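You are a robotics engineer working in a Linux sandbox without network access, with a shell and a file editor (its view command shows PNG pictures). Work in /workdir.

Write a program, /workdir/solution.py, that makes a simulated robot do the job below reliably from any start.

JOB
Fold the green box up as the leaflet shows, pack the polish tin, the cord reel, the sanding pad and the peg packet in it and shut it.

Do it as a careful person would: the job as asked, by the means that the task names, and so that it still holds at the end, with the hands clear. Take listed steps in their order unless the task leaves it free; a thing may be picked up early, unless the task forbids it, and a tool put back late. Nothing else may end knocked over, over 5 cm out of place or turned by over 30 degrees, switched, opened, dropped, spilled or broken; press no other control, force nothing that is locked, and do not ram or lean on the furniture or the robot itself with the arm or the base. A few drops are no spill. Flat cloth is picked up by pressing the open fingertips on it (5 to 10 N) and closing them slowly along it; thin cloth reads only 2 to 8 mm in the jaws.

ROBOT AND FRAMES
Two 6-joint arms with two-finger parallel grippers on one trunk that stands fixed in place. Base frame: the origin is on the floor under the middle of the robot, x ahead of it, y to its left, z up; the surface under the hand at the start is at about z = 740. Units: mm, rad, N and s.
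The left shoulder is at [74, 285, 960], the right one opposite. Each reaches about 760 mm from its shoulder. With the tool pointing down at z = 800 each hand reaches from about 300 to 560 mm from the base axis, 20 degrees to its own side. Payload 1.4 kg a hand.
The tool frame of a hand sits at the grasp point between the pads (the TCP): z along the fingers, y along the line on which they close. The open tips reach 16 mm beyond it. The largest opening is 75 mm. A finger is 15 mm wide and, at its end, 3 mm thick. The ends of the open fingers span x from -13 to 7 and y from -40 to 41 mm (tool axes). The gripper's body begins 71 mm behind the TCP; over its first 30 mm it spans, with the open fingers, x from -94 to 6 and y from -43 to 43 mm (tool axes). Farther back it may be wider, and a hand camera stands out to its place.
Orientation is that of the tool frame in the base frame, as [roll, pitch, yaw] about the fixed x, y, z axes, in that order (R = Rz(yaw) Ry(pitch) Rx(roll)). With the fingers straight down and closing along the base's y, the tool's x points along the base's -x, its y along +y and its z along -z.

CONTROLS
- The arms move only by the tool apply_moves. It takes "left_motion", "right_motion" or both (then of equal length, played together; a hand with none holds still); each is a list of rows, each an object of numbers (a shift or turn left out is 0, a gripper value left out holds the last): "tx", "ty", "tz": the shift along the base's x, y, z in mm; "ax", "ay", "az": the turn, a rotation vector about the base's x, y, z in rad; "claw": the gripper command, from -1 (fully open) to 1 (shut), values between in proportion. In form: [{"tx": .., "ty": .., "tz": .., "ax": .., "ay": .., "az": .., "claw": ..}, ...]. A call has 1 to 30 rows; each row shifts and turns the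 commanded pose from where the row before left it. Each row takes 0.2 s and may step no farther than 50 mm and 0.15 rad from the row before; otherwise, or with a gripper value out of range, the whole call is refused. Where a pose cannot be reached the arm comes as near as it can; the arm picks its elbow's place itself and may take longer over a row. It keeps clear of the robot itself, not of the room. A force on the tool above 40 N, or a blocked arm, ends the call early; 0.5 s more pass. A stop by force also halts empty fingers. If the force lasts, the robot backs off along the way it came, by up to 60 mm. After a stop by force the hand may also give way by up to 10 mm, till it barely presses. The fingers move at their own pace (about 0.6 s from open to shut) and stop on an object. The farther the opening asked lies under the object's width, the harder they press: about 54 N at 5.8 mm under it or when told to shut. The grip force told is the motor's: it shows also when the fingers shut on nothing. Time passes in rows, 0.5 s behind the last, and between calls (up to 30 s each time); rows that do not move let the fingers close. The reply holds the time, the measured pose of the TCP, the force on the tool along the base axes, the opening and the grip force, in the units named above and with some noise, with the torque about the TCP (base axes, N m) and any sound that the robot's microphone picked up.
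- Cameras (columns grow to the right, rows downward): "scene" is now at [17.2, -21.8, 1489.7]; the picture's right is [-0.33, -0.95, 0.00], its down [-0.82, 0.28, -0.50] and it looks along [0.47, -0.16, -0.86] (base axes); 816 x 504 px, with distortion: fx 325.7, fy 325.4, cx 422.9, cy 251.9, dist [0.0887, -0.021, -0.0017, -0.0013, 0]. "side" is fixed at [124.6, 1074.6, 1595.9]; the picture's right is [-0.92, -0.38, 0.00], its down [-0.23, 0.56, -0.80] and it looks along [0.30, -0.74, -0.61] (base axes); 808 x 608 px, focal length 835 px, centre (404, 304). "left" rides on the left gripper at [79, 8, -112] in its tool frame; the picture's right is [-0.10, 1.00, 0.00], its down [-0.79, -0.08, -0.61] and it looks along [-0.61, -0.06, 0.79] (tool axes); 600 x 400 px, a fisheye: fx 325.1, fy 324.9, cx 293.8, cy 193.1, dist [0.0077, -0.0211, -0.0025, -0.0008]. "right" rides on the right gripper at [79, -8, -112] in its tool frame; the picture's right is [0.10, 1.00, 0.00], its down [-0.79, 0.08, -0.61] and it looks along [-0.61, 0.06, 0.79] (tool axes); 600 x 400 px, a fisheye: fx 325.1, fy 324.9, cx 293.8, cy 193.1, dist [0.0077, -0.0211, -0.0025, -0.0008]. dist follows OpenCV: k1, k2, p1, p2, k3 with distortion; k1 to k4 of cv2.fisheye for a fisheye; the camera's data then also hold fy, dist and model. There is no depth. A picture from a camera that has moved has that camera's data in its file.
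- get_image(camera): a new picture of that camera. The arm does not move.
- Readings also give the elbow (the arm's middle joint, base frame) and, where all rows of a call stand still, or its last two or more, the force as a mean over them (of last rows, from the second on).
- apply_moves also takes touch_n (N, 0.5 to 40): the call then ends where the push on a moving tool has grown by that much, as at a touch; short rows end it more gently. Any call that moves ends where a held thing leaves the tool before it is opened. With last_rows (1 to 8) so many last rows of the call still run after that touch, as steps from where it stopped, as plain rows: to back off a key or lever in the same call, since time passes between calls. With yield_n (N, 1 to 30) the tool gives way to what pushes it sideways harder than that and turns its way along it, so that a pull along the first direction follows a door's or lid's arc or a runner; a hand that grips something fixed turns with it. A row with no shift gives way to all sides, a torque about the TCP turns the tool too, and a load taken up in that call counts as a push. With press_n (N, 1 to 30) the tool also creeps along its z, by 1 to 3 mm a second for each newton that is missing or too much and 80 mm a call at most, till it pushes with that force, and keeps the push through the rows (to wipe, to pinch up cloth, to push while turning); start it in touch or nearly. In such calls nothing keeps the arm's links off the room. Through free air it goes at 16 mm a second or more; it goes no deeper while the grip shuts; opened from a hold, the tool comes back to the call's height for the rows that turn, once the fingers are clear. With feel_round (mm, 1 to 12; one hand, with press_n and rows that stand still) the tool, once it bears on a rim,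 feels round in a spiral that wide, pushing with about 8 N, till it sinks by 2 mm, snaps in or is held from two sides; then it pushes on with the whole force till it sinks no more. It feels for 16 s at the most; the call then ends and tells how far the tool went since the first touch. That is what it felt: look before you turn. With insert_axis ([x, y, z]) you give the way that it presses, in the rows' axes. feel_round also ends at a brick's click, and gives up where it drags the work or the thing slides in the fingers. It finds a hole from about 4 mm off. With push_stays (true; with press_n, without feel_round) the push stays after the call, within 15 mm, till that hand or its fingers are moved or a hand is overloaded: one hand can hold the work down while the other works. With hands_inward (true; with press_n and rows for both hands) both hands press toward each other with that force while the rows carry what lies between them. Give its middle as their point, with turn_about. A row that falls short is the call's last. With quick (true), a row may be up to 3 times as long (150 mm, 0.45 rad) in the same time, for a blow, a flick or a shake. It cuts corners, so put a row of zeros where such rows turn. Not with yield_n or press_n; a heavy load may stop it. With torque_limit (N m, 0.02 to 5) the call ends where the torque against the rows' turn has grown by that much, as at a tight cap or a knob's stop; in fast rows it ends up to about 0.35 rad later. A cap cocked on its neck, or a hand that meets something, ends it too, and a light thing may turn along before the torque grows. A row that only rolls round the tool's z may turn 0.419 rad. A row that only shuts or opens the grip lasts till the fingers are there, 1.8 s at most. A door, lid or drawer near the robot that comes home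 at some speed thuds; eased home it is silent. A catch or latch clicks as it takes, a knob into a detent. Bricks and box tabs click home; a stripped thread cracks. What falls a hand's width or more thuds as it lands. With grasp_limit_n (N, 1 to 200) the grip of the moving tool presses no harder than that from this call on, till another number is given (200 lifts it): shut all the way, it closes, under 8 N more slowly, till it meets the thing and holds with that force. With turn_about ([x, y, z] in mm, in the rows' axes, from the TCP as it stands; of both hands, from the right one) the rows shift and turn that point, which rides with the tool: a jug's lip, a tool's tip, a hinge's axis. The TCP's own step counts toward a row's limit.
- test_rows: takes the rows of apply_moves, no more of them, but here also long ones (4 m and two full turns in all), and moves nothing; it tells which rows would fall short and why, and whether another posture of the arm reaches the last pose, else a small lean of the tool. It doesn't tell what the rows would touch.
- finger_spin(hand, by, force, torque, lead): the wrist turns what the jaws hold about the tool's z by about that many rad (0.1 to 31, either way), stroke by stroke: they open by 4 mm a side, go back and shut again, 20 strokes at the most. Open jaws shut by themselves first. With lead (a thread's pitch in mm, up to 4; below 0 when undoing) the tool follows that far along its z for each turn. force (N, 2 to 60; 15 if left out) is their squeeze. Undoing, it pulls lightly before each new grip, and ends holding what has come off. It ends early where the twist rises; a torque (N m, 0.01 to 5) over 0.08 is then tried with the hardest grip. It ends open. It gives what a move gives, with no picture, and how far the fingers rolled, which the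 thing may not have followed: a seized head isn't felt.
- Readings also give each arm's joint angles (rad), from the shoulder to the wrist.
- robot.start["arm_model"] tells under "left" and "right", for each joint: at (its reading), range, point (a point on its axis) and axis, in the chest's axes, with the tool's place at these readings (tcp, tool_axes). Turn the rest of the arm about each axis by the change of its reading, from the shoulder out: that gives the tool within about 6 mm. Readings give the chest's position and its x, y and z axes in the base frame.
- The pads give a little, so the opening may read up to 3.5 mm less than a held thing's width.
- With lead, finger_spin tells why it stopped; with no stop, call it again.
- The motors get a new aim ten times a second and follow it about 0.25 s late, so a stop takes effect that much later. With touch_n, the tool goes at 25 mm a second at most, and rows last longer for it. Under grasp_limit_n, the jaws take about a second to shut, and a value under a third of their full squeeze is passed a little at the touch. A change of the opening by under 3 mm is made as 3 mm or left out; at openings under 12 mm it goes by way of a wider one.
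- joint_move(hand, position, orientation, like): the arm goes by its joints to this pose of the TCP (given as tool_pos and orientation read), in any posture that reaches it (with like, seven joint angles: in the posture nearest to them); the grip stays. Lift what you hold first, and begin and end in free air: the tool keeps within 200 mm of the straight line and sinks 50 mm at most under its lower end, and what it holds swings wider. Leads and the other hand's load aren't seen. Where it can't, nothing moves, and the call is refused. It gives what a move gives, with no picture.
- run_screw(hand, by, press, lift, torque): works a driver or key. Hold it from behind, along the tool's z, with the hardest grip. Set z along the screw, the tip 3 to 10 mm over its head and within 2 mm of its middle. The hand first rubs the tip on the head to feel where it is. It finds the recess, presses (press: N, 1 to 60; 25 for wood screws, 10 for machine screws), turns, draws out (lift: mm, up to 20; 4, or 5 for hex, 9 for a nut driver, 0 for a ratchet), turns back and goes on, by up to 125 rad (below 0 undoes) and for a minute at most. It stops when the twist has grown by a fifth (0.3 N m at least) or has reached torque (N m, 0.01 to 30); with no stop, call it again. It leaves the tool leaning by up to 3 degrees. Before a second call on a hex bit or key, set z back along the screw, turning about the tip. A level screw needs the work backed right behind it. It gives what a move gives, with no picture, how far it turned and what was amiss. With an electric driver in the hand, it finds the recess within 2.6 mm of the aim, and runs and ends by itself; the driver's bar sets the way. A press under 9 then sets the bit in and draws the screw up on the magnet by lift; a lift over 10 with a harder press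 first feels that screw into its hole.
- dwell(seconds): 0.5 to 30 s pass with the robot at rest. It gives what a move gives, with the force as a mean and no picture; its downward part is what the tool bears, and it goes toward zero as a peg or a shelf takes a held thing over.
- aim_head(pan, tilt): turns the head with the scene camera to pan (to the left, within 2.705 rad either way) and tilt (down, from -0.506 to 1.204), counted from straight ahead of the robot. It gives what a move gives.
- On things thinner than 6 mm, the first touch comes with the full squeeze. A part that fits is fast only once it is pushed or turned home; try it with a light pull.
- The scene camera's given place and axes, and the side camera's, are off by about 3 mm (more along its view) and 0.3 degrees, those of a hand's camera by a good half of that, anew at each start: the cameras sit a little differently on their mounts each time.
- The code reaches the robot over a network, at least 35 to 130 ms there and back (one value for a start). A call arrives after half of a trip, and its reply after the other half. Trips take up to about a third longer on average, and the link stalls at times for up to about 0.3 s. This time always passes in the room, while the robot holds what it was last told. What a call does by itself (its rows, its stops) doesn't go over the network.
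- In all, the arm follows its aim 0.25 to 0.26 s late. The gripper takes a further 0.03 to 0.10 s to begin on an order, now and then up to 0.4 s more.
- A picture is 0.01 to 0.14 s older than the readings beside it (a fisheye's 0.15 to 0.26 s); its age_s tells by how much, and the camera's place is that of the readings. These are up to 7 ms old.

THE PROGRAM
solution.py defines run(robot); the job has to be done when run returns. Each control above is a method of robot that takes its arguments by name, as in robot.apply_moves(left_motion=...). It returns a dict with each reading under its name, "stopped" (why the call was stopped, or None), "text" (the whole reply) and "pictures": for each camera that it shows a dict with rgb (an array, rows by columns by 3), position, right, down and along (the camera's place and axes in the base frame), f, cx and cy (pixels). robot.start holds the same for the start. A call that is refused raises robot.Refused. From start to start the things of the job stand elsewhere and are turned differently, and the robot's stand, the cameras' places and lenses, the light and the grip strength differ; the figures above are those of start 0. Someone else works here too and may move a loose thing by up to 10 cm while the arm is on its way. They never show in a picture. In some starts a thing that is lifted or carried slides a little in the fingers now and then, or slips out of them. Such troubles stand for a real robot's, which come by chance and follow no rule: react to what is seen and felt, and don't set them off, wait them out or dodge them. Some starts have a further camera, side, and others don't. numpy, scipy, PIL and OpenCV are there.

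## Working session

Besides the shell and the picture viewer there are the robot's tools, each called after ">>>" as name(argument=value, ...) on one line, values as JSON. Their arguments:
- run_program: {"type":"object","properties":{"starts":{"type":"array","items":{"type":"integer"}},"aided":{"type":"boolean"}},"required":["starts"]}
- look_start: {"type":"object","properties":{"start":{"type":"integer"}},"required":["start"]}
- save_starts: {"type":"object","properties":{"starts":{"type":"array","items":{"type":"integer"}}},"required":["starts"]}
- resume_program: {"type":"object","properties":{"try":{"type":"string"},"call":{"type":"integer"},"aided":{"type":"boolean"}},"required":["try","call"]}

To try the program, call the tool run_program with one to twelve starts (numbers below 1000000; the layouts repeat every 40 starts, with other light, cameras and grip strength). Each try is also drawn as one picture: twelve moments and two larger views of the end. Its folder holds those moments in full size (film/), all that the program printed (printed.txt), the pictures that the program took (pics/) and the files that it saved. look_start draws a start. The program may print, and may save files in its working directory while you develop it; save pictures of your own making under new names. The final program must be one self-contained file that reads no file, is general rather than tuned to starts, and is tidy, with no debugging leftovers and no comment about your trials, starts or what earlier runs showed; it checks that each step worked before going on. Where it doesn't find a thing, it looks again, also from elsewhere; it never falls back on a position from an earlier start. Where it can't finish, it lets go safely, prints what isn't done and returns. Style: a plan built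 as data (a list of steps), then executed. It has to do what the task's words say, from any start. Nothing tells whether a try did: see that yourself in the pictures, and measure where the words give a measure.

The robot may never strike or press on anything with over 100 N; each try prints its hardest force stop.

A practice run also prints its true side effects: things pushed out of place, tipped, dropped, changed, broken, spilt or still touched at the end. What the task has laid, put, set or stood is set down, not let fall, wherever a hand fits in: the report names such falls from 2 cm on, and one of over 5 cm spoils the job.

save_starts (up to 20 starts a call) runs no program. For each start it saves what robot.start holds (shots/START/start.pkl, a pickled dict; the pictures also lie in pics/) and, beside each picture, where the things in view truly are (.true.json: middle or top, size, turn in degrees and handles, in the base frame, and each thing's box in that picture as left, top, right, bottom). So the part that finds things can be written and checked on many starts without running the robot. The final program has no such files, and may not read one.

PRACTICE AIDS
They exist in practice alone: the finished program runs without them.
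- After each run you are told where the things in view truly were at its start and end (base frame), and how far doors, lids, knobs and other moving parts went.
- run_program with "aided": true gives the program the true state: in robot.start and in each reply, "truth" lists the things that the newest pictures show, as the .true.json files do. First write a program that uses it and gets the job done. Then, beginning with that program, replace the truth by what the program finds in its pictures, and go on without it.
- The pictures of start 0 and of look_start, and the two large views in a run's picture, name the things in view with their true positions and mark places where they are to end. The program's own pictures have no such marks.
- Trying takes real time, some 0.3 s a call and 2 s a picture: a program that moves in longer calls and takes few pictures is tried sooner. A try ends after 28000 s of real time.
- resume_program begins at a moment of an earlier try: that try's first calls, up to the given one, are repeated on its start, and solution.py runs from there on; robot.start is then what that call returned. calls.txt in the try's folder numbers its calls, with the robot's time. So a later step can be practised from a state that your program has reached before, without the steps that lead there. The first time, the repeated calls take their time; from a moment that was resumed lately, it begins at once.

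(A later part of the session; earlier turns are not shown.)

>>> run_program(starts=[44,49,50,75,59,65,41,43], aided=true)

```text
start 44: the program ran to its end; ended at 395 s after 235 calls; force stops 0; side effects: none; picture: runs/097_start44/film.png
truly, at the start (base frame, mm): green box middle [446.0, 99.0, 741.0], turned 24.0 degrees; polish tin middle [434.0, -201.0, 750.0], turned -57.0 degrees; green box inside top [445.0, 101.0, 743.0], turned 24.0 degrees; cord reel middle [648.0, -217.0, 751.0], turned -11.0 degrees; sanding pad middle [558.0, -149.0, 750.0], turned -65.0 degrees; peg packet middle [492.0, -350.0, 750.0], turned 159.0 degrees; green box left side middle [345.0, 55.0, 741.0], turned to 0.0 degrees (shut 90.0, open 0.0); green box left back ear middle [301.0, 156.0, 741.0], turned to 0.0 degrees (shut 90.0, open 0.0); green box back wall middle [402.0, 201.0, 741.0], turned to -0.0 degrees (shut 90.0, open 0.0); green box left front ear middle [390.0, -48.0, 741.0], turned to -0.0 degrees (shut 90.0, open 0.0); green box left lid wing middle [266.0, 260.0, 741.0], turned to 0.0 degrees (shut 90.0, open 0.0); green box front wall middle [490.0, -2.0, 741.0], turned to -0.0 degrees (shut 90.0, open 0.0); green box lid middle [359.0, 297.0, 741.0], turned to -0.0 degrees (shut 90.0, open 0.0); green box wall top middle [501.0, -27.0, 741.0], turned to -0.0 degrees (shut 90.0, open 0.0); green box right side middle [547.0, 144.0, 741.0], turned to 0.0 degrees (shut 90.0, open 0.0); green box right back ear middle [503.0, 244.0, 741.0], turned to 0.0 degrees (shut 90.0, open 0.0)
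truly, at the end (base frame, mm): green box middle [422.0, 109.0, 742.0], turned 21.0 degrees; polish tin middle [434.0, -201.0, 750.0], turned -57.0 degrees; green box inside top [421.0, 110.0, 743.0], turned 21.0 degrees; cord reel middle [648.0, -217.0, 751.0], turned -11.0 degrees; sanding pad middle [558.0, -149.0, 750.0], turned -65.0 degrees; peg packet middle [492.0, -350.0, 750.0], turned 159.0 degrees; green box lid flap middle [306.0, 404.0, 742.0], turned to 0.2 degrees (shut 90.0, open 0.0); green box lid middle [343.0, 310.0, 741.0], turned to 0.1 degrees (shut 90.0, open 0.0); green box left lid wing middle [248.0, 276.0, 741.0], turned to 0.0 degrees (shut 90.0, open 0.0); green box right lid wing middle [435.0, 350.0, 742.0], turned to 0.1 degrees (shut 90.0, open 0.0); green box left back ear middle [285.0, 174.0, 758.0], turned to 0.1 degrees (shut 90.0, open 0.0); green box back wall middle [381.0, 212.0, 742.0], turned to 0.1 degrees (shut 90.0, open 0.0); green box right back ear middle [477.0, 249.0, 759.0], turned to 0.1 degrees (shut 90.0, open 0.0); green box left side middle [325.0, 71.0, 759.0], turned to 44.1 degrees (shut 90.0, open 0.0); green box right side middle [518.0, 147.0, 759.0], turned to 45.9 degrees (shut 90.0, open 0.0); green work shorts middle [552.0, -714.0, 768.0], its own corners (two of the hem, then the upper outer ends) [[609.0, -660.0, 741.0], [590.0, -809.0, 741.0], [544.0, -749.0, 764.0], [487.0, -576.0, 742.0]], the middle of its top edge [555.0, -635.0, 766.0], 22% lying open
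truly, parts that move: green box left side turns from 90 (shut) to 0 (open) degrees: 0 at the start, 0 to 87.7 on the way, 44.1 at the end; green box left back ear turns from 90 (shut) to 0 (open) degrees: 0 at the start, 0 to 0.1 on the way, 0.1 at the end; green box back wall turns from 90 (shut) to 0 (open) degrees: -0 at the start, -0.1 to 0.2 on the way, 0.1 at the end; green box left front ear turns from 90 (shut) to 0 (open) degrees: -0 at the start, -0 to -0 on the way, -0 at the end; green box left lid wing turns from 90 (shut) to 0 (open) degrees: 0 at the start, 0 to 0 on the way, 0 at the end; green box front wall turns from 90 (shut) to 0 (open) degrees: -0 at the start, -0.9 to 1.9 on the way, -0.9 at the end; green box lid turns from 90 (shut) to 0 (open) degrees: -0 at the start, -0.2 to 0.1 on the way, 0.1 at the end; green box wall top turns from 90 (shut) to 0 (open) degrees: -0 at the start, -0 to 29 on the way, 8.2 at the end

start 49: the program ran to its end; ended at 374 s after 224 calls; force stops 0; side effects: none; picture: runs/097_start49/film.png
truly, at the start (base frame, mm): green box middle [405.0, 184.0, 741.0], turned 17.0 degrees; polish tin middle [364.0, -248.0, 750.0], turned -107.0 degrees; green box inside top [404.0, 185.0, 743.0], turned 17.0 degrees; cord reel middle [383.0, -131.0, 751.0], turned 84.0 degrees; sanding pad middle [291.0, -177.0, 750.0], turned 2.0 degrees; peg packet middle [470.0, -259.0, 750.0], turned -71.0 degrees; green box left side middle [299.0, 151.0, 741.0], turned to 0.0 degrees (shut 90.0, open 0.0); green box left front ear middle [332.0, 44.0, 741.0], turned to -0.0 degrees (shut 90.0, open 0.0); green box front wall middle [437.0, 78.0, 741.0], turned to -0.0 degrees (shut 90.0,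 open 0.0); green box wall top middle [445.0, 51.0, 741.0], turned to -0.0 degrees (shut 90.0, open 0.0); green box inner wall middle [453.0, 26.0, 741.0], turned to 0.0 degrees (shut 90.0, open 0.0); green box left back ear middle [267.0, 257.0, 741.0], turned to 0.0 degrees (shut 90.0, open 0.0); green box back wall middle [373.0, 289.0, 741.0], turned to -0.0 degrees (shut 90.0, open 0.0); green box right side middle [511.0, 216.0, 741.0], turned to 0.0 degrees (shut 90.0, open 0.0); green box right front ear middle [543.0, 108.0, 741.0], turned to -0.0 degrees (shut 90.0, open 0.0); green box right back ear middle [479.0, 321.0, 741.0], turned to 0.0 degrees (shut 90.0, open 0.0)
truly, at the end (base frame, mm): green box middle [386.0, 195.0, 742.0], turned 19.0 degrees; polish tin middle [364.0, -248.0, 750.0], turned -107.0 degrees; green box inside top [386.0, 197.0, 743.0], turned 19.0 degrees; cord reel middle [383.0, -131.0, 751.0], turned 84.0 degrees; sanding pad middle [291.0, -177.0, 750.0], turned 2.0 degrees; peg packet middle [470.0, -259.0, 750.0], turned -71.0 degrees; green box lid middle [317.0, 400.0, 741.0], turned to 0.0 degrees (shut 90.0, open 0.0); green box left lid wing middle [221.0, 371.0, 742.0], turned to 0.0 degrees (shut 90.0, open 0.0); green box lid flap middle [285.0, 496.0, 742.0], turned to 0.2 degrees (shut 90.0, open 0.0); green box left back ear middle [253.0, 267.0, 759.0], turned to 0.2 degrees (shut 90.0, open 0.0); green box right lid wing middle [411.0, 435.0, 742.0], turned to 0.1 degrees (shut 90.0, open 0.0); green box back wall middle [351.0, 300.0, 742.0], turned to 0.0 degrees (shut 90.0, open 0.0); green box right back ear middle [449.0, 333.0, 759.0], turned to 0.2 degrees (shut 90.0, open 0.0); green box left side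 middle [288.0, 162.0, 759.0], turned to 46.0 degrees (shut 90.0, open 0.0); green work shorts middle [452.0, -614.0, 768.0], its own corners (two of the hem, then the upper outer ends) [[509.0, -560.0, 741.0], [490.0, -709.0, 741.0], [444.0, -648.0, 764.0], [387.0, -476.0, 742.0]], the middle of its top edge [456.0, -535.0, 766.0], 22% lying open; green box right side middle [484.0, 228.0, 759.0], turned to 45.4 degrees (shut 90.0, open 0.0)
truly, parts that move: green box left side turns from 90 (shut) to 0 (open) degrees: 0 at the start, 0 to 89.7 on the way, 46 at the end; green box left front ear turns from 90 (shut) to 0 (open) degrees: -0 at the start, -0 to 0.2 on the way, 0.1 at the end; green box front wall turns from 90 (shut) to 0 (open) degrees: -0 at the start, -0.2 to 0.1 on the way, -0 at the end; green box wall top turns from 90 (shut) to 0 (open) degrees: -0 at the start, -0 to 81.6 on the way, 42.6 at the end; green box inner wall turns from 90 (shut) to 0 (open) degrees: 0 at the start, -1.2 to 17 on the way, 5.6 at the end; green box left back ear turns from 90 (shut) to 0 (open) degrees: 0 at the start, 0 to 0.2 on the way, 0.2 at the end; green box back wall turns from 90 (shut) to 0 (open) degrees: -0 at the start, -0.1 to 0.1 on the way, 0 at the end; green box right side turns from 90 (shut) to 0 (open) degrees: 0 at the start, 0 to 89.5 on the way, 45.4 at the end

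start 50: the program ran to its end; ended at 360 s after 212 calls; force stops 1, the hardest at 40 N; side effects: none; picture: runs/097_start50/film.png
truly, at the start (base frame, mm): green box middle [390.0, 202.0, 741.0], turned 34.0 degrees; polish tin middle [468.0, -122.0, 750.0], turned 16.0 degrees; green box inside top [389.0, 203.0, 743.0], turned 34.0 degrees; cord reel middle [533.0, -21.0, 751.0], turned -89.0 degrees; sanding pad middle [536.0, -206.0, 750.0], turned -151.0 degrees; peg packet middle [385.0, -238.0, 750.0], turned 121.0 degrees; green box left side middle [298.0, 140.0, 741.0], turned to 0.0 degrees (shut 90.0, open 0.0); green box left front ear middle [361.0, 47.0, 741.0], turned to -0.0 degrees (shut 90.0, open 0.0); green box left back ear middle [237.0, 231.0, 741.0], turned to 0.0 degrees (shut 90.0, open 0.0); green box front wall middle [452.0, 110.0, 741.0], turned to -0.0 degrees (shut 90.0, open 0.0); green box wall top middle [467.0, 88.0, 741.0], turned to -0.0 degrees (shut 90.0, open 0.0); green box inner wall middle [482.0, 65.0, 741.0], turned to -0.0 degrees (shut 90.0, open 0.0); green box back wall middle [328.0, 294.0, 741.0], turned to -0.0 degrees (shut 90.0, open 0.0); green work shorts middle [502.0, -614.0, 768.0], its own corners (two of the hem, then the upper outer ends) [[559.0, -560.0, 741.0], [540.0, -709.0, 741.0], [494.0, -649.0, 764.0], [437.0, -476.0, 742.0]], the middle of its top edge [505.0, -535.0, 766.0], 22% lying open; green box left lid wing middle [183.0, 327.0, 741.0], turned to 0.0 degrees (shut 90.0, open 0.0); green box right side middle [481.0, 264.0, 741.0], turned to 0.0 degrees (shut 90.0, open 0.0)
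truly, at the end (base frame, mm): green box middle [367.0, 214.0, 741.0], turned 33.0 degrees; polish tin middle [468.0, -122.0, 750.0], turned 16.0 degrees; green box inside top [366.0, 215.0, 743.0], turned 33.0 degrees; cord reel middle [533.0, -21.0, 751.0], turned -89.0 degrees; sanding pad middle [536.0, -206.0, 750.0], turned -151.0 degrees; peg packet middle [385.0, -238.0, 750.0], turned 121.0 degrees; green box right lid wing middle [329.0, 450.0, 755.0], turned to 47.5 degrees (shut 90.0, open 0.0); green box lid middle [251.0, 396.0, 741.0], turned to -0.0 degrees (shut 90.0, open 0.0); green box lid flap middle [196.0, 481.0, 742.0], turned to 0.2 degrees (shut 90.0, open 0.0); green box right back ear middle [395.0, 362.0, 759.0], turned to 0.2 degrees (shut 90.0, open 0.0); green box back wall middle [308.0, 307.0, 741.0], turned to 0.0 degrees (shut 90.0, open 0.0); green box left lid wing middle [164.0, 345.0, 741.0], turned to -0.0 degrees (shut 90.0, open 0.0); green box left back ear middle [222.0, 252.0, 760.0], turned to 0.1 degrees (shut 90.0, open 0.0); green box right side middle [454.0, 269.0, 759.0], turned to 46.9 degrees (shut 90.0, open 0.0); green box left side middle [281.0, 159.0, 760.0], turned to 49.7 degrees (shut 90.0, open 0.0); green work shorts middle [502.0, -614.0, 768.0], its own corners (two of the hem, then the upper outer ends) [[559.0, -560.0, 741.0], [540.0, -709.0, 741.0], [494.0, -649.0, 764.0], [437.0, -476.0, 742.0]], the middle of its top edge [505.0, -535.0, 766.0], 22% lying open
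truly, parts that move: green box left side turns from 90 (shut) to 0 (open) degrees: 0 at the start, 0 to 89.3 on the way, 49.7 at the end; green box left front ear turns from 90 (shut) to 0 (open) degrees: -0 at the start, -0 to -0 on the way, -0 at the end; green box left back ear turns from 90 (shut) to 0 (open) degrees: 0 at the start, 0 to 0.2 on the way, 0.1 at the end; green box front wall turns from 90 (shut) to 0 (open) degrees: -0 at the start, -0.2 to 0.9 on the way, 0.9 at the end; green box wall top turns from 90 (shut) to 0 (open) degrees: -0 at the start, -0 to 83.3 on the way, 43.7 at the end; green box inner wall turns from 90 (shut) to 0 (open) degrees: -0 at the start, -1.2 to 14.2 on the way, 1.4 at the end; green box back wall turns from 90 (shut) to 0 (open) degrees: -0 at the start, -0.3 to 0.2 on the way, 0 at the end; green box left lid wing turns from 90 (shut) to 0 (open) degrees: 0 at the start, 0 to 0 on the way, -0 at the end

start 75: the program ran to its end; ended at 382 s after 236 calls; force stops 0; side effects: none; picture: runs/097_start75/film.png
truly, at the start (base frame, mm): green box middle [418.0, 223.0, 741.0], turned -11.0 degrees; polish tin middle [318.0, -3.0, 750.0], turned -22.0 degrees; green box inside top [418.0, 225.0, 743.0], turned -11.0 degrees; cord reel middle [444.0, -160.0, 751.0], turned -72.0 degrees; sanding pad middle [490.0, -70.0, 750.0], turned 8.0 degrees; peg packet middle [400.0, -39.0, 750.0], turned 90.0 degrees; green box left side middle [309.0, 244.0, 741.0], turned to 0.0 degrees (shut 90.0, open 0.0); green box left front ear middle [288.0, 134.0, 741.0], turned to -0.0 degrees (shut 90.0, open 0.0); green box left back ear middle [330.0, 352.0, 741.0], turned to 0.0 degrees (shut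 90.0, open 0.0); green box front wall middle [397.0, 114.0, 741.0], turned to -0.0 degrees (shut 90.0, open 0.0); green box back wall middle [439.0, 332.0, 741.0], turned to -0.0 degrees (shut 90.0, open 0.0); green box wall top middle [391.0, 87.0, 741.0], turned to -0.0 degrees (shut 90.0, open 0.0); green work shorts middle [452.0, -564.0, 768.0], its own corners (two of the hem, then the upper outer ends) [[509.0, -510.0, 741.0], [490.0, -659.0, 741.0], [444.0, -599.0, 764.0], [387.0, -426.0, 742.0]], the middle of its top edge [455.0, -485.0, 766.0], 22% lying open; green box inner wall middle [386.0, 61.0, 741.0], turned to 0.0 degrees (shut 90.0, open 0.0); green box right side middle [526.0, 202.0, 741.0], turned to 0.0 degrees (shut 90.0, open 0.0); green box left lid wing middle [361.0, 458.0, 741.0], turned to 0.0 degrees (shut 90.0, open 0.0)
truly, at the end (base frame, mm): green box middle [395.0, 229.0, 742.0], turned -12.0 degrees; polish tin middle [318.0, -3.0, 750.0], turned -22.0 degrees; green box inside top [395.0, 231.0, 743.0], turned -12.0 degrees; cord reel middle [444.0, -160.0, 751.0], turned -72.0 degrees; sanding pad middle [490.0, -70.0, 750.0], turned 8.0 degrees; peg packet middle [400.0, -39.0, 750.0], turned 90.0 degrees; green box left back ear middle [309.0, 360.0, 742.0], turned to 0.5 degrees (shut 90.0, open 0.0); green box left lid wing middle [342.0, 465.0, 742.0], turned to 2.7 degrees (shut 90.0, open 0.0); green box lid middle [439.0, 441.0, 741.0], turned to 0.1 degrees (shut 90.0, open 0.0); green box back wall middle [418.0, 338.0, 742.0], turned to -0.1 degrees (shut 90.0, open 0.0); green box left side middle [286.0, 252.0, 742.0], turned to 0.2 degrees (shut 90.0, open 0.0); green work shorts middle [452.0, -564.0, 768.0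], its own corners (two of the hem, then the upper outer ends) [[509.0, -510.0, 741.0], [490.0, -659.0, 741.0], [444.0, -599.0, 764.0], [387.0, -426.0, 742.0]], the middle of its top edge [455.0, -485.0, 766.0], 22% lying open; green box lid flap middle [460.0, 540.0, 742.0], turned to 0.3 degrees (shut 90.0, open 0.0); green box right lid wing middle [533.0, 424.0, 755.0], turned to 47.6 degrees (shut 90.0, open 0.0); green box right back ear middle [525.0, 314.0, 742.0], turned to 0.1 degrees (shut 90.0, open 0.0); green box left front ear middle [263.0, 142.0, 742.0], turned to 0.3 degrees (shut 90.0, open 0.0)
truly, parts that move: green box left side turns from 90 (shut) to 0 (open) degrees: 0 at the start, -0.2 to 1.6 on the way, 0.2 at the end; green box left front ear turns from 90 (shut) to 0 (open) degrees: -0 at the start, -0 to 0.4 on the way, 0.3 at the end; green box left back ear turns from 90 (shut) to 0 (open) degrees: 0 at the start, 0 to 0.7 on the way, 0.5 at the end; green box front wall turns from 90 (shut) to 0 (open) degrees: -0 at the start, -0 to 0.1 on the way, 0 at the end; green box back wall turns from 90 (shut) to 0 (open) degrees: -0 at the start, -0.1 to 0.1 on the way, -0.1 at the end; green box wall top turns from 90 (shut) to 0 (open) degrees: -0 at the start, -0 to -0 on the way, -0 at the end; green box inner wall turns from 90 (shut) to 0 (open) degrees: 0 at the start, 0 to 0 on the way, -0 at the end; green box right side turns from 90 (shut) to 0 (open) degrees: 0 at the start, 0 to 2.8 on the way, 0.1 at the end

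start 59: the program ran to its end; ended at 301 s after 194 calls; force stops 0; side effects: none; picture: runs/097_start59/film.png
truly, at the start (base frame, mm): green box middle [510.0, 169.0, 741.0], turned 41.0 degrees; polish tin middle [374.0, -257.0, 750.0], turned 79.0 degrees; green box inside top [508.0, 170.0, 743.0], turned 41.0 degrees; cord reel middle [411.0, -99.0, 751.0], turned 162.0 degrees; sanding pad middle [503.0, -72.0, 750.0], turned -147.0 degrees; peg packet middle [644.0, -217.0, 750.0], turned 66.0 degrees; green box left back ear middle [354.0, 178.0, 741.0], turned to 0.0 degrees (shut 90.0, open 0.0); green box left side middle [427.0, 95.0, 741.0], turned to 0.0 degrees (shut 90.0, open 0.0); green box left lid wing middle [289.0, 266.0, 741.0], turned to 0.0 degrees (shut 90.0, open 0.0); green box back wall middle [436.0, 252.0, 741.0], turned to -0.0 degrees (shut 90.0, open 0.0); green box lid middle [366.0, 331.0, 741.0], turned to -0.0 degrees (shut 90.0, open 0.0); green box left front ear middle [501.0, 11.0, 741.0], turned to -0.0 degrees (shut 90.0, open 0.0); green box lid flap middle [299.0, 406.0, 741.0], turned to 0.0 degrees (shut 90.0, open 0.0); green box front wall middle [583.0, 86.0, 741.0], turned to -0.0 degrees (shut 90.0, open 0.0); green box right back ear middle [519.0, 324.0, 741.0], turned to 0.0 degrees (shut 90.0, open 0.0); green box right lid wing middle [440.0, 400.0, 741.0], turned to 0.0 degrees (shut 90.0, open 0.0)
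truly, at the end (base frame, mm): green box middle [511.0, 177.0, 742.0], turned 41.0 degrees; polish tin middle [374.0, -257.0, 750.0], turned 79.0 degrees; green box inside top [509.0, 178.0, 743.0], turned 41.0 degrees; cord reel middle [411.0, -99.0, 751.0], turned 162.0 degrees; sanding pad middle [503.0, -72.0, 750.0], turned -147.0 degrees; peg packet middle [644.0, -217.0, 750.0], turned 66.0 degrees; green box lid flap middle [301.0, 415.0, 742.0], turned to 0.3 degrees (shut 90.0, open 0.0); green box lid middle [368.0, 339.0, 741.0], turned to 0.0 degrees (shut 90.0, open 0.0); green box right lid wing middle [436.0, 404.0, 755.0], turned to 48.6 degrees (shut 90.0, open 0.0); green box left lid wing middle [290.0, 275.0, 742.0], turned to 0.0 degrees (shut 90.0, open 0.0); green box back wall middle [437.0, 260.0, 742.0], turned to -0.0 degrees (shut 90.0, open 0.0); green box left back ear middle [360.0, 192.0, 759.0], turned to 0.1 degrees (shut 90.0, open 0.0); green box right back ear middle [521.0, 333.0, 742.0], turned to 0.3 degrees (shut 90.0, open 0.0); green box left side middle [433.0, 109.0, 759.0], turned to 45.9 degrees (shut 90.0, open 0.0); green work shorts middle [552.0, -664.0, 768.0], its own corners (two of the hem, then the upper outer ends) [[609.0, -610.0, 741.0], [590.0, -759.0, 741.0], [544.0, -699.0, 764.0], [487.0, -526.0, 742.0]], the middle of its top edge [555.0, -585.0, 766.0], 22% lying open; green box right side middle [594.0, 250.0, 742.0], turned to 0.2 degrees (shut 90.0, open 0.0)
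truly, parts that move: green box left back ear turns from 90 (shut) to 0 (open) degrees: 0 at the start, 0 to 0.2 on the way, 0.1 at the end; green box left side turns from 90 (shut) to 0 (open) degrees: 0 at the start, 0 to 89.7 on the way, 45.9 at the end; green box left lid wing turns from 90 (shut) to 0 (open) degrees: 0 at the start, 0 to 0 on the way, 0 at the end; green box back wall turns from 90 (shut) to 0 (open) degrees: -0 at the start, -0.1 to 0.3 on the way, -0 at the end; green box lid turns from 90 (shut) to 0 (open) degrees: -0 at the start, -0.2 to 0.1 on the way, 0 at the end; green box left front ear turns from 90 (shut) to 0 (open) degrees: -0 at the start, -0 to -0 on the way, 0 at the end; green box lid flap turns from 90 (shut) to 0 (open) degrees: 0 at the start, 0 to 0.3 on the way, 0.3 at the end; green box front wall turns from 90 (shut) to 0 (open) degrees: -0 at the start, -0 to 0.4 on the way, 0.3 at the end

start 65: the program ran to its end; ended at 147 s after 97 calls; force stops 1, the hardest at 40 N; side effects: none; picture: runs/097_start65/film.png
truly, at the start (base frame, mm): green box middle [522.0, 272.0, 741.0], turned -172.0 degrees; polish tin middle [540.0, -179.0, 750.0], turned 77.0 degrees; green box inside top [523.0, 271.0, 743.0], turned -172.0 degrees; cord reel middle [428.0, -191.0, 751.0], turned 71.0 degrees; sanding pad middle [414.0, -86.0, 750.0], turned -136.0 degrees; peg packet middle [494.0, -270.0, 750.0], turned 31.0 degrees; green box right back ear middle [429.0, 147.0, 741.0], turned to 0.0 degrees (shut 90.0, open 0.0); green box right side middle [413.0, 256.0, 741.0], turned to 0.0 degrees (shut 90.0, open 0.0); green box right lid wing middle [455.0, 41.0, 741.0], turned to 0.0 degrees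 (shut 90.0, open 0.0); green box back wall middle [539.0, 163.0, 741.0], turned to -0.0 degrees (shut 90.0, open 0.0); green box right front ear middle [397.0, 368.0, 741.0], turned to -0.0 degrees (shut 90.0, open 0.0); green box lid middle [554.0, 59.0, 741.0], turned to 0.0 degrees (shut 90.0, open 0.0); green box front wall middle [506.0, 382.0, 741.0], turned to -0.0 degrees (shut 90.0, open 0.0); green box lid flap middle [569.0, -41.0, 741.0], turned to 0.0 degrees (shut 90.0, open 0.0); green work shorts middle [552.0, -664.0, 768.0], its own corners (two of the hem, then the upper outer ends) [[609.0, -610.0, 741.0], [590.0, -759.0, 741.0], [544.0, -699.0, 764.0], [487.0, -526.0, 742.0]], the middle of its top edge [555.0, -585.0, 766.0], 22% lying open; green box wall top middle [502.0, 409.0, 741.0], turned to -0.0 degrees (shut 90.0, open 0.0)
truly, at the end (base frame, mm): green box middle [518.0, 270.0, 741.0], turned -171.0 degrees; polish tin middle [540.0, -179.0, 750.0], turned 77.0 degrees; green box inside top [518.0, 268.0, 743.0], turned -171.0 degrees; cord reel middle [428.0, -191.0, 751.0], turned 71.0 degrees; sanding pad middle [414.0, -86.0, 750.0], turned -136.0 degrees; peg packet middle [494.0, -270.0, 750.0], turned 31.0 degrees; green box right front ear middle [399.0, 365.0, 759.0], turned to 0.4 degrees (shut 90.0, open 0.0); green box right side middle [416.0, 254.0, 759.0], turned to 47.1 degrees (shut 90.0, open 0.0); green box inner wall middle [492.0, 433.0, 742.0], turned to -0.0 degrees (shut 90.0, open 0.0); green box wall top middle [496.0, 406.0, 742.0], turned to -0.0 degrees (shut 90.0, open 0.0); green box front wall middle [501.0, 379.0, 742.0], turned to 0.1 degrees (shut 90.0, open 0.0); green box right back ear middle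 [434.0, 145.0, 759.0], turned to 0.2 degrees (shut 90.0, open 0.0); green box left front ear middle [609.0, 398.0, 742.0], turned to 0.0 degrees (shut 90.0, open 0.0); green work shorts middle [552.0, -664.0, 768.0], its own corners (two of the hem, then the upper outer ends) [[609.0, -610.0, 741.0], [590.0, -759.0, 741.0], [544.0, -699.0, 764.0], [487.0, -526.0, 742.0]], the middle of its top edge [555.0, -585.0, 766.0], 22% lying open; green box back wall middle [535.0, 160.0, 741.0], turned to -0.0 degrees (shut 90.0, open 0.0); green box left side middle [627.0, 287.0, 742.0], turned to 0.0 degrees (shut 90.0, open 0.0)
truly, parts that move: green box right back ear turns from 90 (shut) to 0 (open) degrees: 0 at the start, 0 to 0.2 on the way, 0.2 at the end; green box right side turns from 90 (shut) to 0 (open) degrees: 0 at the start, 0 to 89.7 on the way, 47.1 at the end; green box right lid wing turns from 90 (shut) to 0 (open) degrees: 0 at the start, 0 to 0.1 on the way, 0.1 at the end; green box back wall turns from 90 (shut) to 0 (open) degrees: -0 at the start, -0 to 0.1 on the way, -0 at the end; green box right front ear turns from 90 (shut) to 0 (open) degrees: -0 at the start, -0 to 0.5 on the way, 0.4 at the end; green box lid turns from 90 (shut) to 0 (open) degrees: 0 at the start, 0 to 0 on the way, 0 at the end; green box front wall turns from 90 (shut) to 0 (open) degrees: -0 at the start, -0 to 0.1 on the way, 0.1 at the end; green box lid flap turns from 90 (shut) to 0 (open) degrees: 0 at the start, 0 to 0 on the way, 0 at the end

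start 41: the program ran to its end; ended at 415 s after 249 calls; force stops 0; side effects: none; picture: runs/097_start41/film.png
truly, at the start (base frame, mm): green box middle [478.0, 145.0, 741.0], turned 33.0 degrees; polish tin middle [526.0, -293.0, 750.0], turned 59.0 degrees; green box inside top [477.0, 146.0, 743.0], turned 33.0 degrees; cord reel middle [496.0, -125.0, 751.0], turned -90.0 degrees; sanding pad middle [407.0, -238.0, 750.0], turned -100.0 degrees; peg packet middle [729.0, -161.0, 750.0], turned -149.0 degrees; green box left side middle [385.0, 84.0, 741.0], turned to 0.0 degrees (shut 90.0, open 0.0); green box left back ear middle [325.0, 176.0, 741.0], turned to 0.0 degrees (shut 90.0, open 0.0); green box back wall middle [417.0, 237.0, 741.0], turned to -0.0 degrees (shut 90.0, open 0.0); green box left front ear middle [447.0, -10.0, 741.0], turned to -0.0 degrees (shut 90.0, open 0.0); green box left lid wing middle [273.0, 273.0, 741.0], turned to 0.0 degrees (shut 90.0, open 0.0); green box lid middle [359.0, 326.0, 741.0], turned to -0.0 degrees (shut 90.0, open 0.0); green box front wall middle [539.0, 52.0, 741.0], turned to -0.0 degrees (shut 90.0, open 0.0); green box wall top middle [554.0, 29.0, 741.0], turned to -0.0 degrees (shut 90.0, open 0.0); green box inner wall middle [569.0, 7.0, 741.0], turned to 0.0 degrees (shut 90.0, open 0.0); green box right side middle [570.0, 206.0, 741.0], turned to 0.0 degrees (shut 90.0, open 0.0)
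truly, at the end (base frame, mm): green box middle [436.0, 139.0, 742.0], turned 28.0 degrees; polish tin middle [526.0, -293.0, 750.0], turned 59.0 degrees; green box inside top [435.0, 141.0, 743.0], turned 28.0 degrees; cord reel middle [496.0, -125.0, 751.0], turned -90.0 degrees; sanding pad middle [407.0, -238.0, 750.0], turned -100.0 degrees; peg packet middle [729.0, -161.0, 750.0], turned -149.0 degrees; green box lid flap middle [289.0, 420.0, 742.0], turned to 0.3 degrees (shut 90.0, open 0.0); green box lid middle [336.0, 331.0, 741.0], turned to 0.1 degrees (shut 90.0, open 0.0); green box right lid wing middle [418.0, 377.0, 755.0], turned to 48.2 degrees (shut 90.0, open 0.0); green box left lid wing middle [245.0, 287.0, 742.0], turned to 0.0 degrees (shut 90.0, open 0.0); green box back wall middle [385.0, 237.0, 742.0], turned to 0.1 degrees (shut 90.0, open 0.0); green box right back ear middle [476.0, 284.0, 759.0], turned to 0.2 degrees (shut 90.0, open 0.0); green box left back ear middle [287.0, 186.0, 742.0], turned to 0.4 degrees (shut 90.0, open 0.0); green box right side middle [528.0, 187.0, 759.0], turned to 46.5 degrees (shut 90.0, open 0.0); green box left side middle [338.0, 88.0, 742.0], turned to 0.2 degrees (shut 90.0, open 0.0); green work shorts middle [552.0, -664.0, 768.0], its own corners (two of the hem, then the upper outer ends) [[609.0, -610.0, 741.0], [590.0, -759.0, 741.0], [544.0, -699.0, 764.0], [487.0, -526.0, 742.0]], the middle of its top edge [555.0, -585.0, 766.0], 22% lying open
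truly, parts that move: green box left side turns from 90 (shut) to 0 (open) degrees: 0 at the start, -0.2 to 0.2 on the way, 0.2 at the end; green box left back ear turns from 90 (shut) to 0 (open) degrees: 0 at the start, 0 to 0.7 on the way, 0.4 at the end; green box back wall turns from 90 (shut) to 0 (open) degrees: -0 at the start, -0.3 to 0.2 on the way, 0.1 at the end; green box left front ear turns from 90 (shut) to 0 (open) degrees: -0 at the start, -0 to 0.2 on the way, 0.2 at the end; green box left lid wing turns from 90 (shut) to 0 (open) degrees: 0 at the start, 0 to 0 on the way, 0 at the end; green box lid turns from 90 (shut) to 0 (open) degrees: -0 at the start, -0.2 to 0.2 on the way, 0.1 at the end; green box front wall turns from 90 (shut) to 0 (open) degrees: -0 at the start, -0.6 to 0.4 on the way, -0.6 at the end; green box wall top turns from 90 (shut) to 0 (open) degrees: -0 at the start, -0 to 4.4 on the way, 2.6 at the end

start 43: the program ran to its end; ended at 323 s after 190 calls; force stops 0; side effects: kit box lid is still touched; kit box flap is still touched; picture: runs/097_start43/film.png
truly, at the start (base frame, mm): green box middle [389.0, 83.0, 741.0], turned 12.0 degrees; polish tin middle [288.0, -312.0, 750.0], turned -24.0 degrees; green box inside top [389.0, 85.0, 743.0], turned 12.0 degrees; cord reel middle [212.0, -73.0, 751.0], turned 159.0 degrees; sanding pad middle [358.0, -189.0, 750.0], turned 105.0 degrees; peg packet middle [473.0, -190.0, 750.0], turned 149.0 degrees; green box left side middle [281.0, 61.0, 741.0], turned to 0.0 degrees (shut 90.0, open 0.0); green box left front ear middle [303.0, -49.0, 741.0], turned to -0.0 degrees (shut 90.0, open 0.0); green box left back ear middle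 [258.0, 169.0, 741.0], turned to 0.0 degrees (shut 90.0, open 0.0); green box front wall middle [411.0, -25.0, 741.0], turned to -0.0 degrees (shut 90.0, open 0.0); green box inner wall middle [422.0, -79.0, 741.0], turned to 0.0 degrees (shut 90.0, open 0.0); green box wall top middle [417.0, -52.0, 741.0], turned to -0.0 degrees (shut 90.0, open 0.0); green box back wall middle [366.0, 192.0, 741.0], turned to -0.0 degrees (shut 90.0, open 0.0); green box right side middle [497.0, 106.0, 741.0], turned to 0.0 degrees (shut 90.0, open 0.0); green box left lid wing middle [246.0, 278.0, 741.0], turned to 0.0 degrees (shut 90.0, open 0.0); green box right front ear middle [520.0, -5.0, 741.0], turned to -0.0 degrees (shut 90.0, open 0.0)
truly, at the end (base frame, mm): green box middle [385.0, 92.0, 742.0], turned 15.0 degrees; polish tin middle [288.0, -312.0, 750.0], turned -24.0 degrees; green box inside top [384.0, 94.0, 743.0], turned 15.0 degrees; cord reel middle [212.0, -73.0, 751.0], turned 159.0 degrees; sanding pad middle [358.0, -189.0, 750.0], turned 105.0 degrees; peg packet middle [473.0, -190.0, 750.0], turned 149.0 degrees; green box lid flap middle [306.0, 388.0, 759.0], turned to 64.5 degrees (shut 90.0, open 0.0); green box lid middle [329.0, 301.0, 741.0], turned to -0.0 degrees (shut 90.0, open 0.0); green box right lid wing middle [425.0, 330.0, 747.0], turned to 16.1 degrees (shut 90.0, open 0.0); green box left lid wing middle [231.0, 278.0, 742.0], turned to 0.2 degrees (shut 90.0, open 0.0); green box back wall middle [356.0, 199.0, 741.0], turned to -0.0 degrees (shut 90.0, open 0.0); green box left back ear middle [249.0, 170.0, 742.0], turned to 0.2 degrees (shut 90.0, open 0.0); green box right back ear middle [463.0, 227.0, 742.0], turned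 to 0.2 degrees (shut 90.0, open 0.0); green box left side middle [278.0, 64.0, 742.0], turned to 0.3 degrees (shut 90.0, open 0.0); green box right side middle [492.0, 121.0, 742.0], turned to 0.2 degrees (shut 90.0, open 0.0); green work shorts middle [402.0, -714.0, 768.0], its own corners (two of the hem, then the upper outer ends) [[459.0, -660.0, 741.0], [440.0, -809.0, 741.0], [394.0, -749.0, 764.0], [337.0, -576.0, 742.0]], the middle of its top edge [405.0, -635.0, 766.0], 22% lying open
truly, parts that move: green box left side turns from 90 (shut) to 0 (open) degrees: 0 at the start, 0 to 0.3 on the way, 0.3 at the end; green box left front ear turns from 90 (shut) to 0 (open) degrees: -0 at the start, -0 to 0.2 on the way, 0.1 at the end; green box left back ear turns from 90 (shut) to 0 (open) degrees: 0 at the start, 0 to 0.2 on the way, 0.2 at the end; green box front wall turns from 90 (shut) to 0 (open) degrees: -0 at the start, -0.2 to 0.1 on the way, -0.1 at the end; green box inner wall turns from 90 (shut) to 0 (open) degrees: 0 at the start, -1.1 to 14.4 on the way, 4.1 at the end; green box wall top turns from 90 (shut) to 0 (open) degrees: -0 at the start, -0 to 81.7 on the way, 41.9 at the end; green box back wall turns from 90 (shut) to 0 (open) degrees: -0 at the start, -0.1 to 0.1 on the way, -0 at the end; green box right side turns from 90 (shut) to 0 (open) degrees: 0 at the start, 0 to 3.8 on the way, 0.2 at the end
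```

```bash
cd /workdir && grep -h "FLAP\|PRISE\|CRASH" runs/097_*/out.txt | sort -k3,3 -s
```

```text
[131] FLAP 17 fs l 5 OK 90s moved 14 (0)| (0)| 72 72 71 71 71 70 69 69 69 69 (1)| 63 63 63 63 63 62 62 62 63 62 (1)| (12)| 60 59 58 54 49 43 29 9 3
[248] FLAP 17 IW r 28 BAD the flap has not com 99s moved 28 (1+-0)| (3+-1)| 68 67 67 67 67 66 66 66 66 64 (3+-2)| 67 67 66 65 64 64 63 63 63 63 (3+-1)| (3+-1)| 67 67 66 65 64 63 62 62 62 62 (3+-1)|
[142] FLAP 17 fw l 5 BAD the flap has not com 97s moved 6 (0)| (0)| 68 68 67 66 66 66 66 66 64 64 (1)| 63 63 62 62 62 62 61 60 60 60 (1)| (8)| 62 61 60 59 56 54 52 50 44 37 (22)|
[172] FLAP 17 IW r 5 OK 45s moved 1 (4+-1)| (8+-1)| 69 69 66 66 64 62 58 50 42 30 3
[145] FLAP 17 fs l 5 OK 89s moved 5 (0)| (0)| 69 69 68 67 67 67 67 67 67 67 (1)| 68 67 67 67 67 67 66 65 66 65 (1)| (14)| 64 61 57 52 45 32 10 2
[234] FLAP 17 IW r 16 BAD the flap has not com 99s moved 31 (4+-1)| (7+-1)| 65 65 63 63 62 62 60 60 59 57 (9+1)| 63 63 61 61 58 58 53 52 45 38 (11+1)| (8+1)| 61 60 58 58 54 52 49 48 STOP (12+11)|
[76] FLAP 17 ns l 5 OK 40s moved 3 (2)| (16)| 69 69 65 62 55 42 20 3
[193] FLAP 17 fw l 5 BAD the flap has not com 93s moved 5 (0)| (0)| 57 56 56 56 56 54 54 54 54 54 (2)| 56 55 55 55 55 55 54 53 53 53 (2)| (1)| 50 49 49 49 49 47 47 47 47 45 (2)|
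[126] FLAP 17 fs l 5 OK 51s moved 11 (4)| (16)| 64 62 58 52 34 17 12 (47)| 54 30 2 2
[211] FLAP 17 IW l 5 OK 44s moved 7 (6+-1)| (9+-1)| 66 65 64 62 60 56 50 41 20 2
[137] FLAP 17 fs l 16 BAD the flap has not com 90s moved 3 (0)| (0)| 70 70 70 66 65 65 65 64 64 64 (1)| 68 68 68 65 66 64 64 63 63 63 (1)| (0)| 70 70 70 66 66 66 66 66 66 66 (1)|
[149] FLAP 17 fs l 5 BAD the flap has not com 92s moved 14 (0)| (0)| 64 63 63 63 63 63 62 62 61 60 (1)| 58 58 58 56 56 56 56 55 55 55 (1)| (0)| 56 55 55 55 55 54 53 53 53 52 (1)|
[235] FLAP 17 nw l 5 BAD the flap has not com 89s moved 4 (0)| (0)| 68 68 68 67 66 65 65 65 65 65 (0)| 69 68 66 66 65 65 65 65 65 64 (0)| (3)| 68 67 67 66 66 66 66 64 64 64 (6)|
[73] FLAP 19 ns l 5 BAD the flap has not com 34s moved 4 (0)| (0)| 56 18 0 (0)|
[187] FLAP 19 fw l 5 OK 87s moved 4 (0)| (0)| 69 69 68 66 66 66 66 66 66 65 (1)| 64 63 63 62 62 62 62 62 62 62 (1)| (17)| 64 62 56 46 32 16 2
[81] FLAP 19 fs l 5 BAD the flap has not com 48s moved 6 (0)| (0)| 70 67 65 62 60 60 58 39 19 0 (0)|
[88] FLAP 19 ns l 5 OK 60s moved 9 (0)| (6)| 69 61 58 54 50 45 (7)| 59 54 50 46 43 42 38 35 22 2
[174] FLAP 19 fw l 5 BAD the flap has not com 42s moved 5 (0)| (0)| 66 62 60 55 50 39 19 0 (0)|
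[132] FLAP 19 fs l 5 OK 89s moved 10 (0)| (0)| 71 71 71 71 71 69 69 69 69 68 (1)| 66 65 65 65 65 65 65 65 65 65 (1)| (14)| 64 60 57 52 39 21 3
[223] FLAP 19 IW l 5 OK 45s moved 6 (6+-1)| (8+-1)| 60 60 59 57 55 51 47 44 29 11 3
[93] FLAP 19 ns l 5 BAD the flap has not com 69s moved 9 (10)| (19)| 69 67 61 48 31 22 18 (48)| 62 39 16 8 (50)| (52)| STOP (52)|
[182] FLAP 19 fw l 5 OK 90s moved 2 (0)| (0)| 65 65 62 62 62 62 62 62 62 61 (1)| 64 63 62 61 61 60 60 60 60 60 (1)| (16)| 59 54 51 45 31 12 2
[76] FLAP 19 ns l 5 OK 38s moved 2 (0)| (14)| 70 65 61 55 46 31 15 3
[193] FLAP 19 fw l 5 OK 87s moved 5 (0)| (0)| 68 68 68 66 66 65 65 64 64 64 (1)| 66 65 65 64 64 63 63 63 63 62 (2)| (18)| 64 60 53 43 31 16 3
[96] FLAP 19 fs l 5 OK 73s moved 4 (1)| (1)| STOP (1)| 68 68 68 68 68 68 68 68 68 68 (2)| (16)| 65 63 59 53 33 16 2
[88] FLAP 19 ns l 5 BAD the flap has not com 54s moved 9 (0)| (0)| 74 73 73 73 73 72 71 71 55 38 (-0)| 59 41 23 0 (0)|
[174] FLAP 19 fw l 10 OK 37s moved 2 (4)| (19)| 59 49 42 25 2 3
[190] CRASH ~~~~~~^^
```

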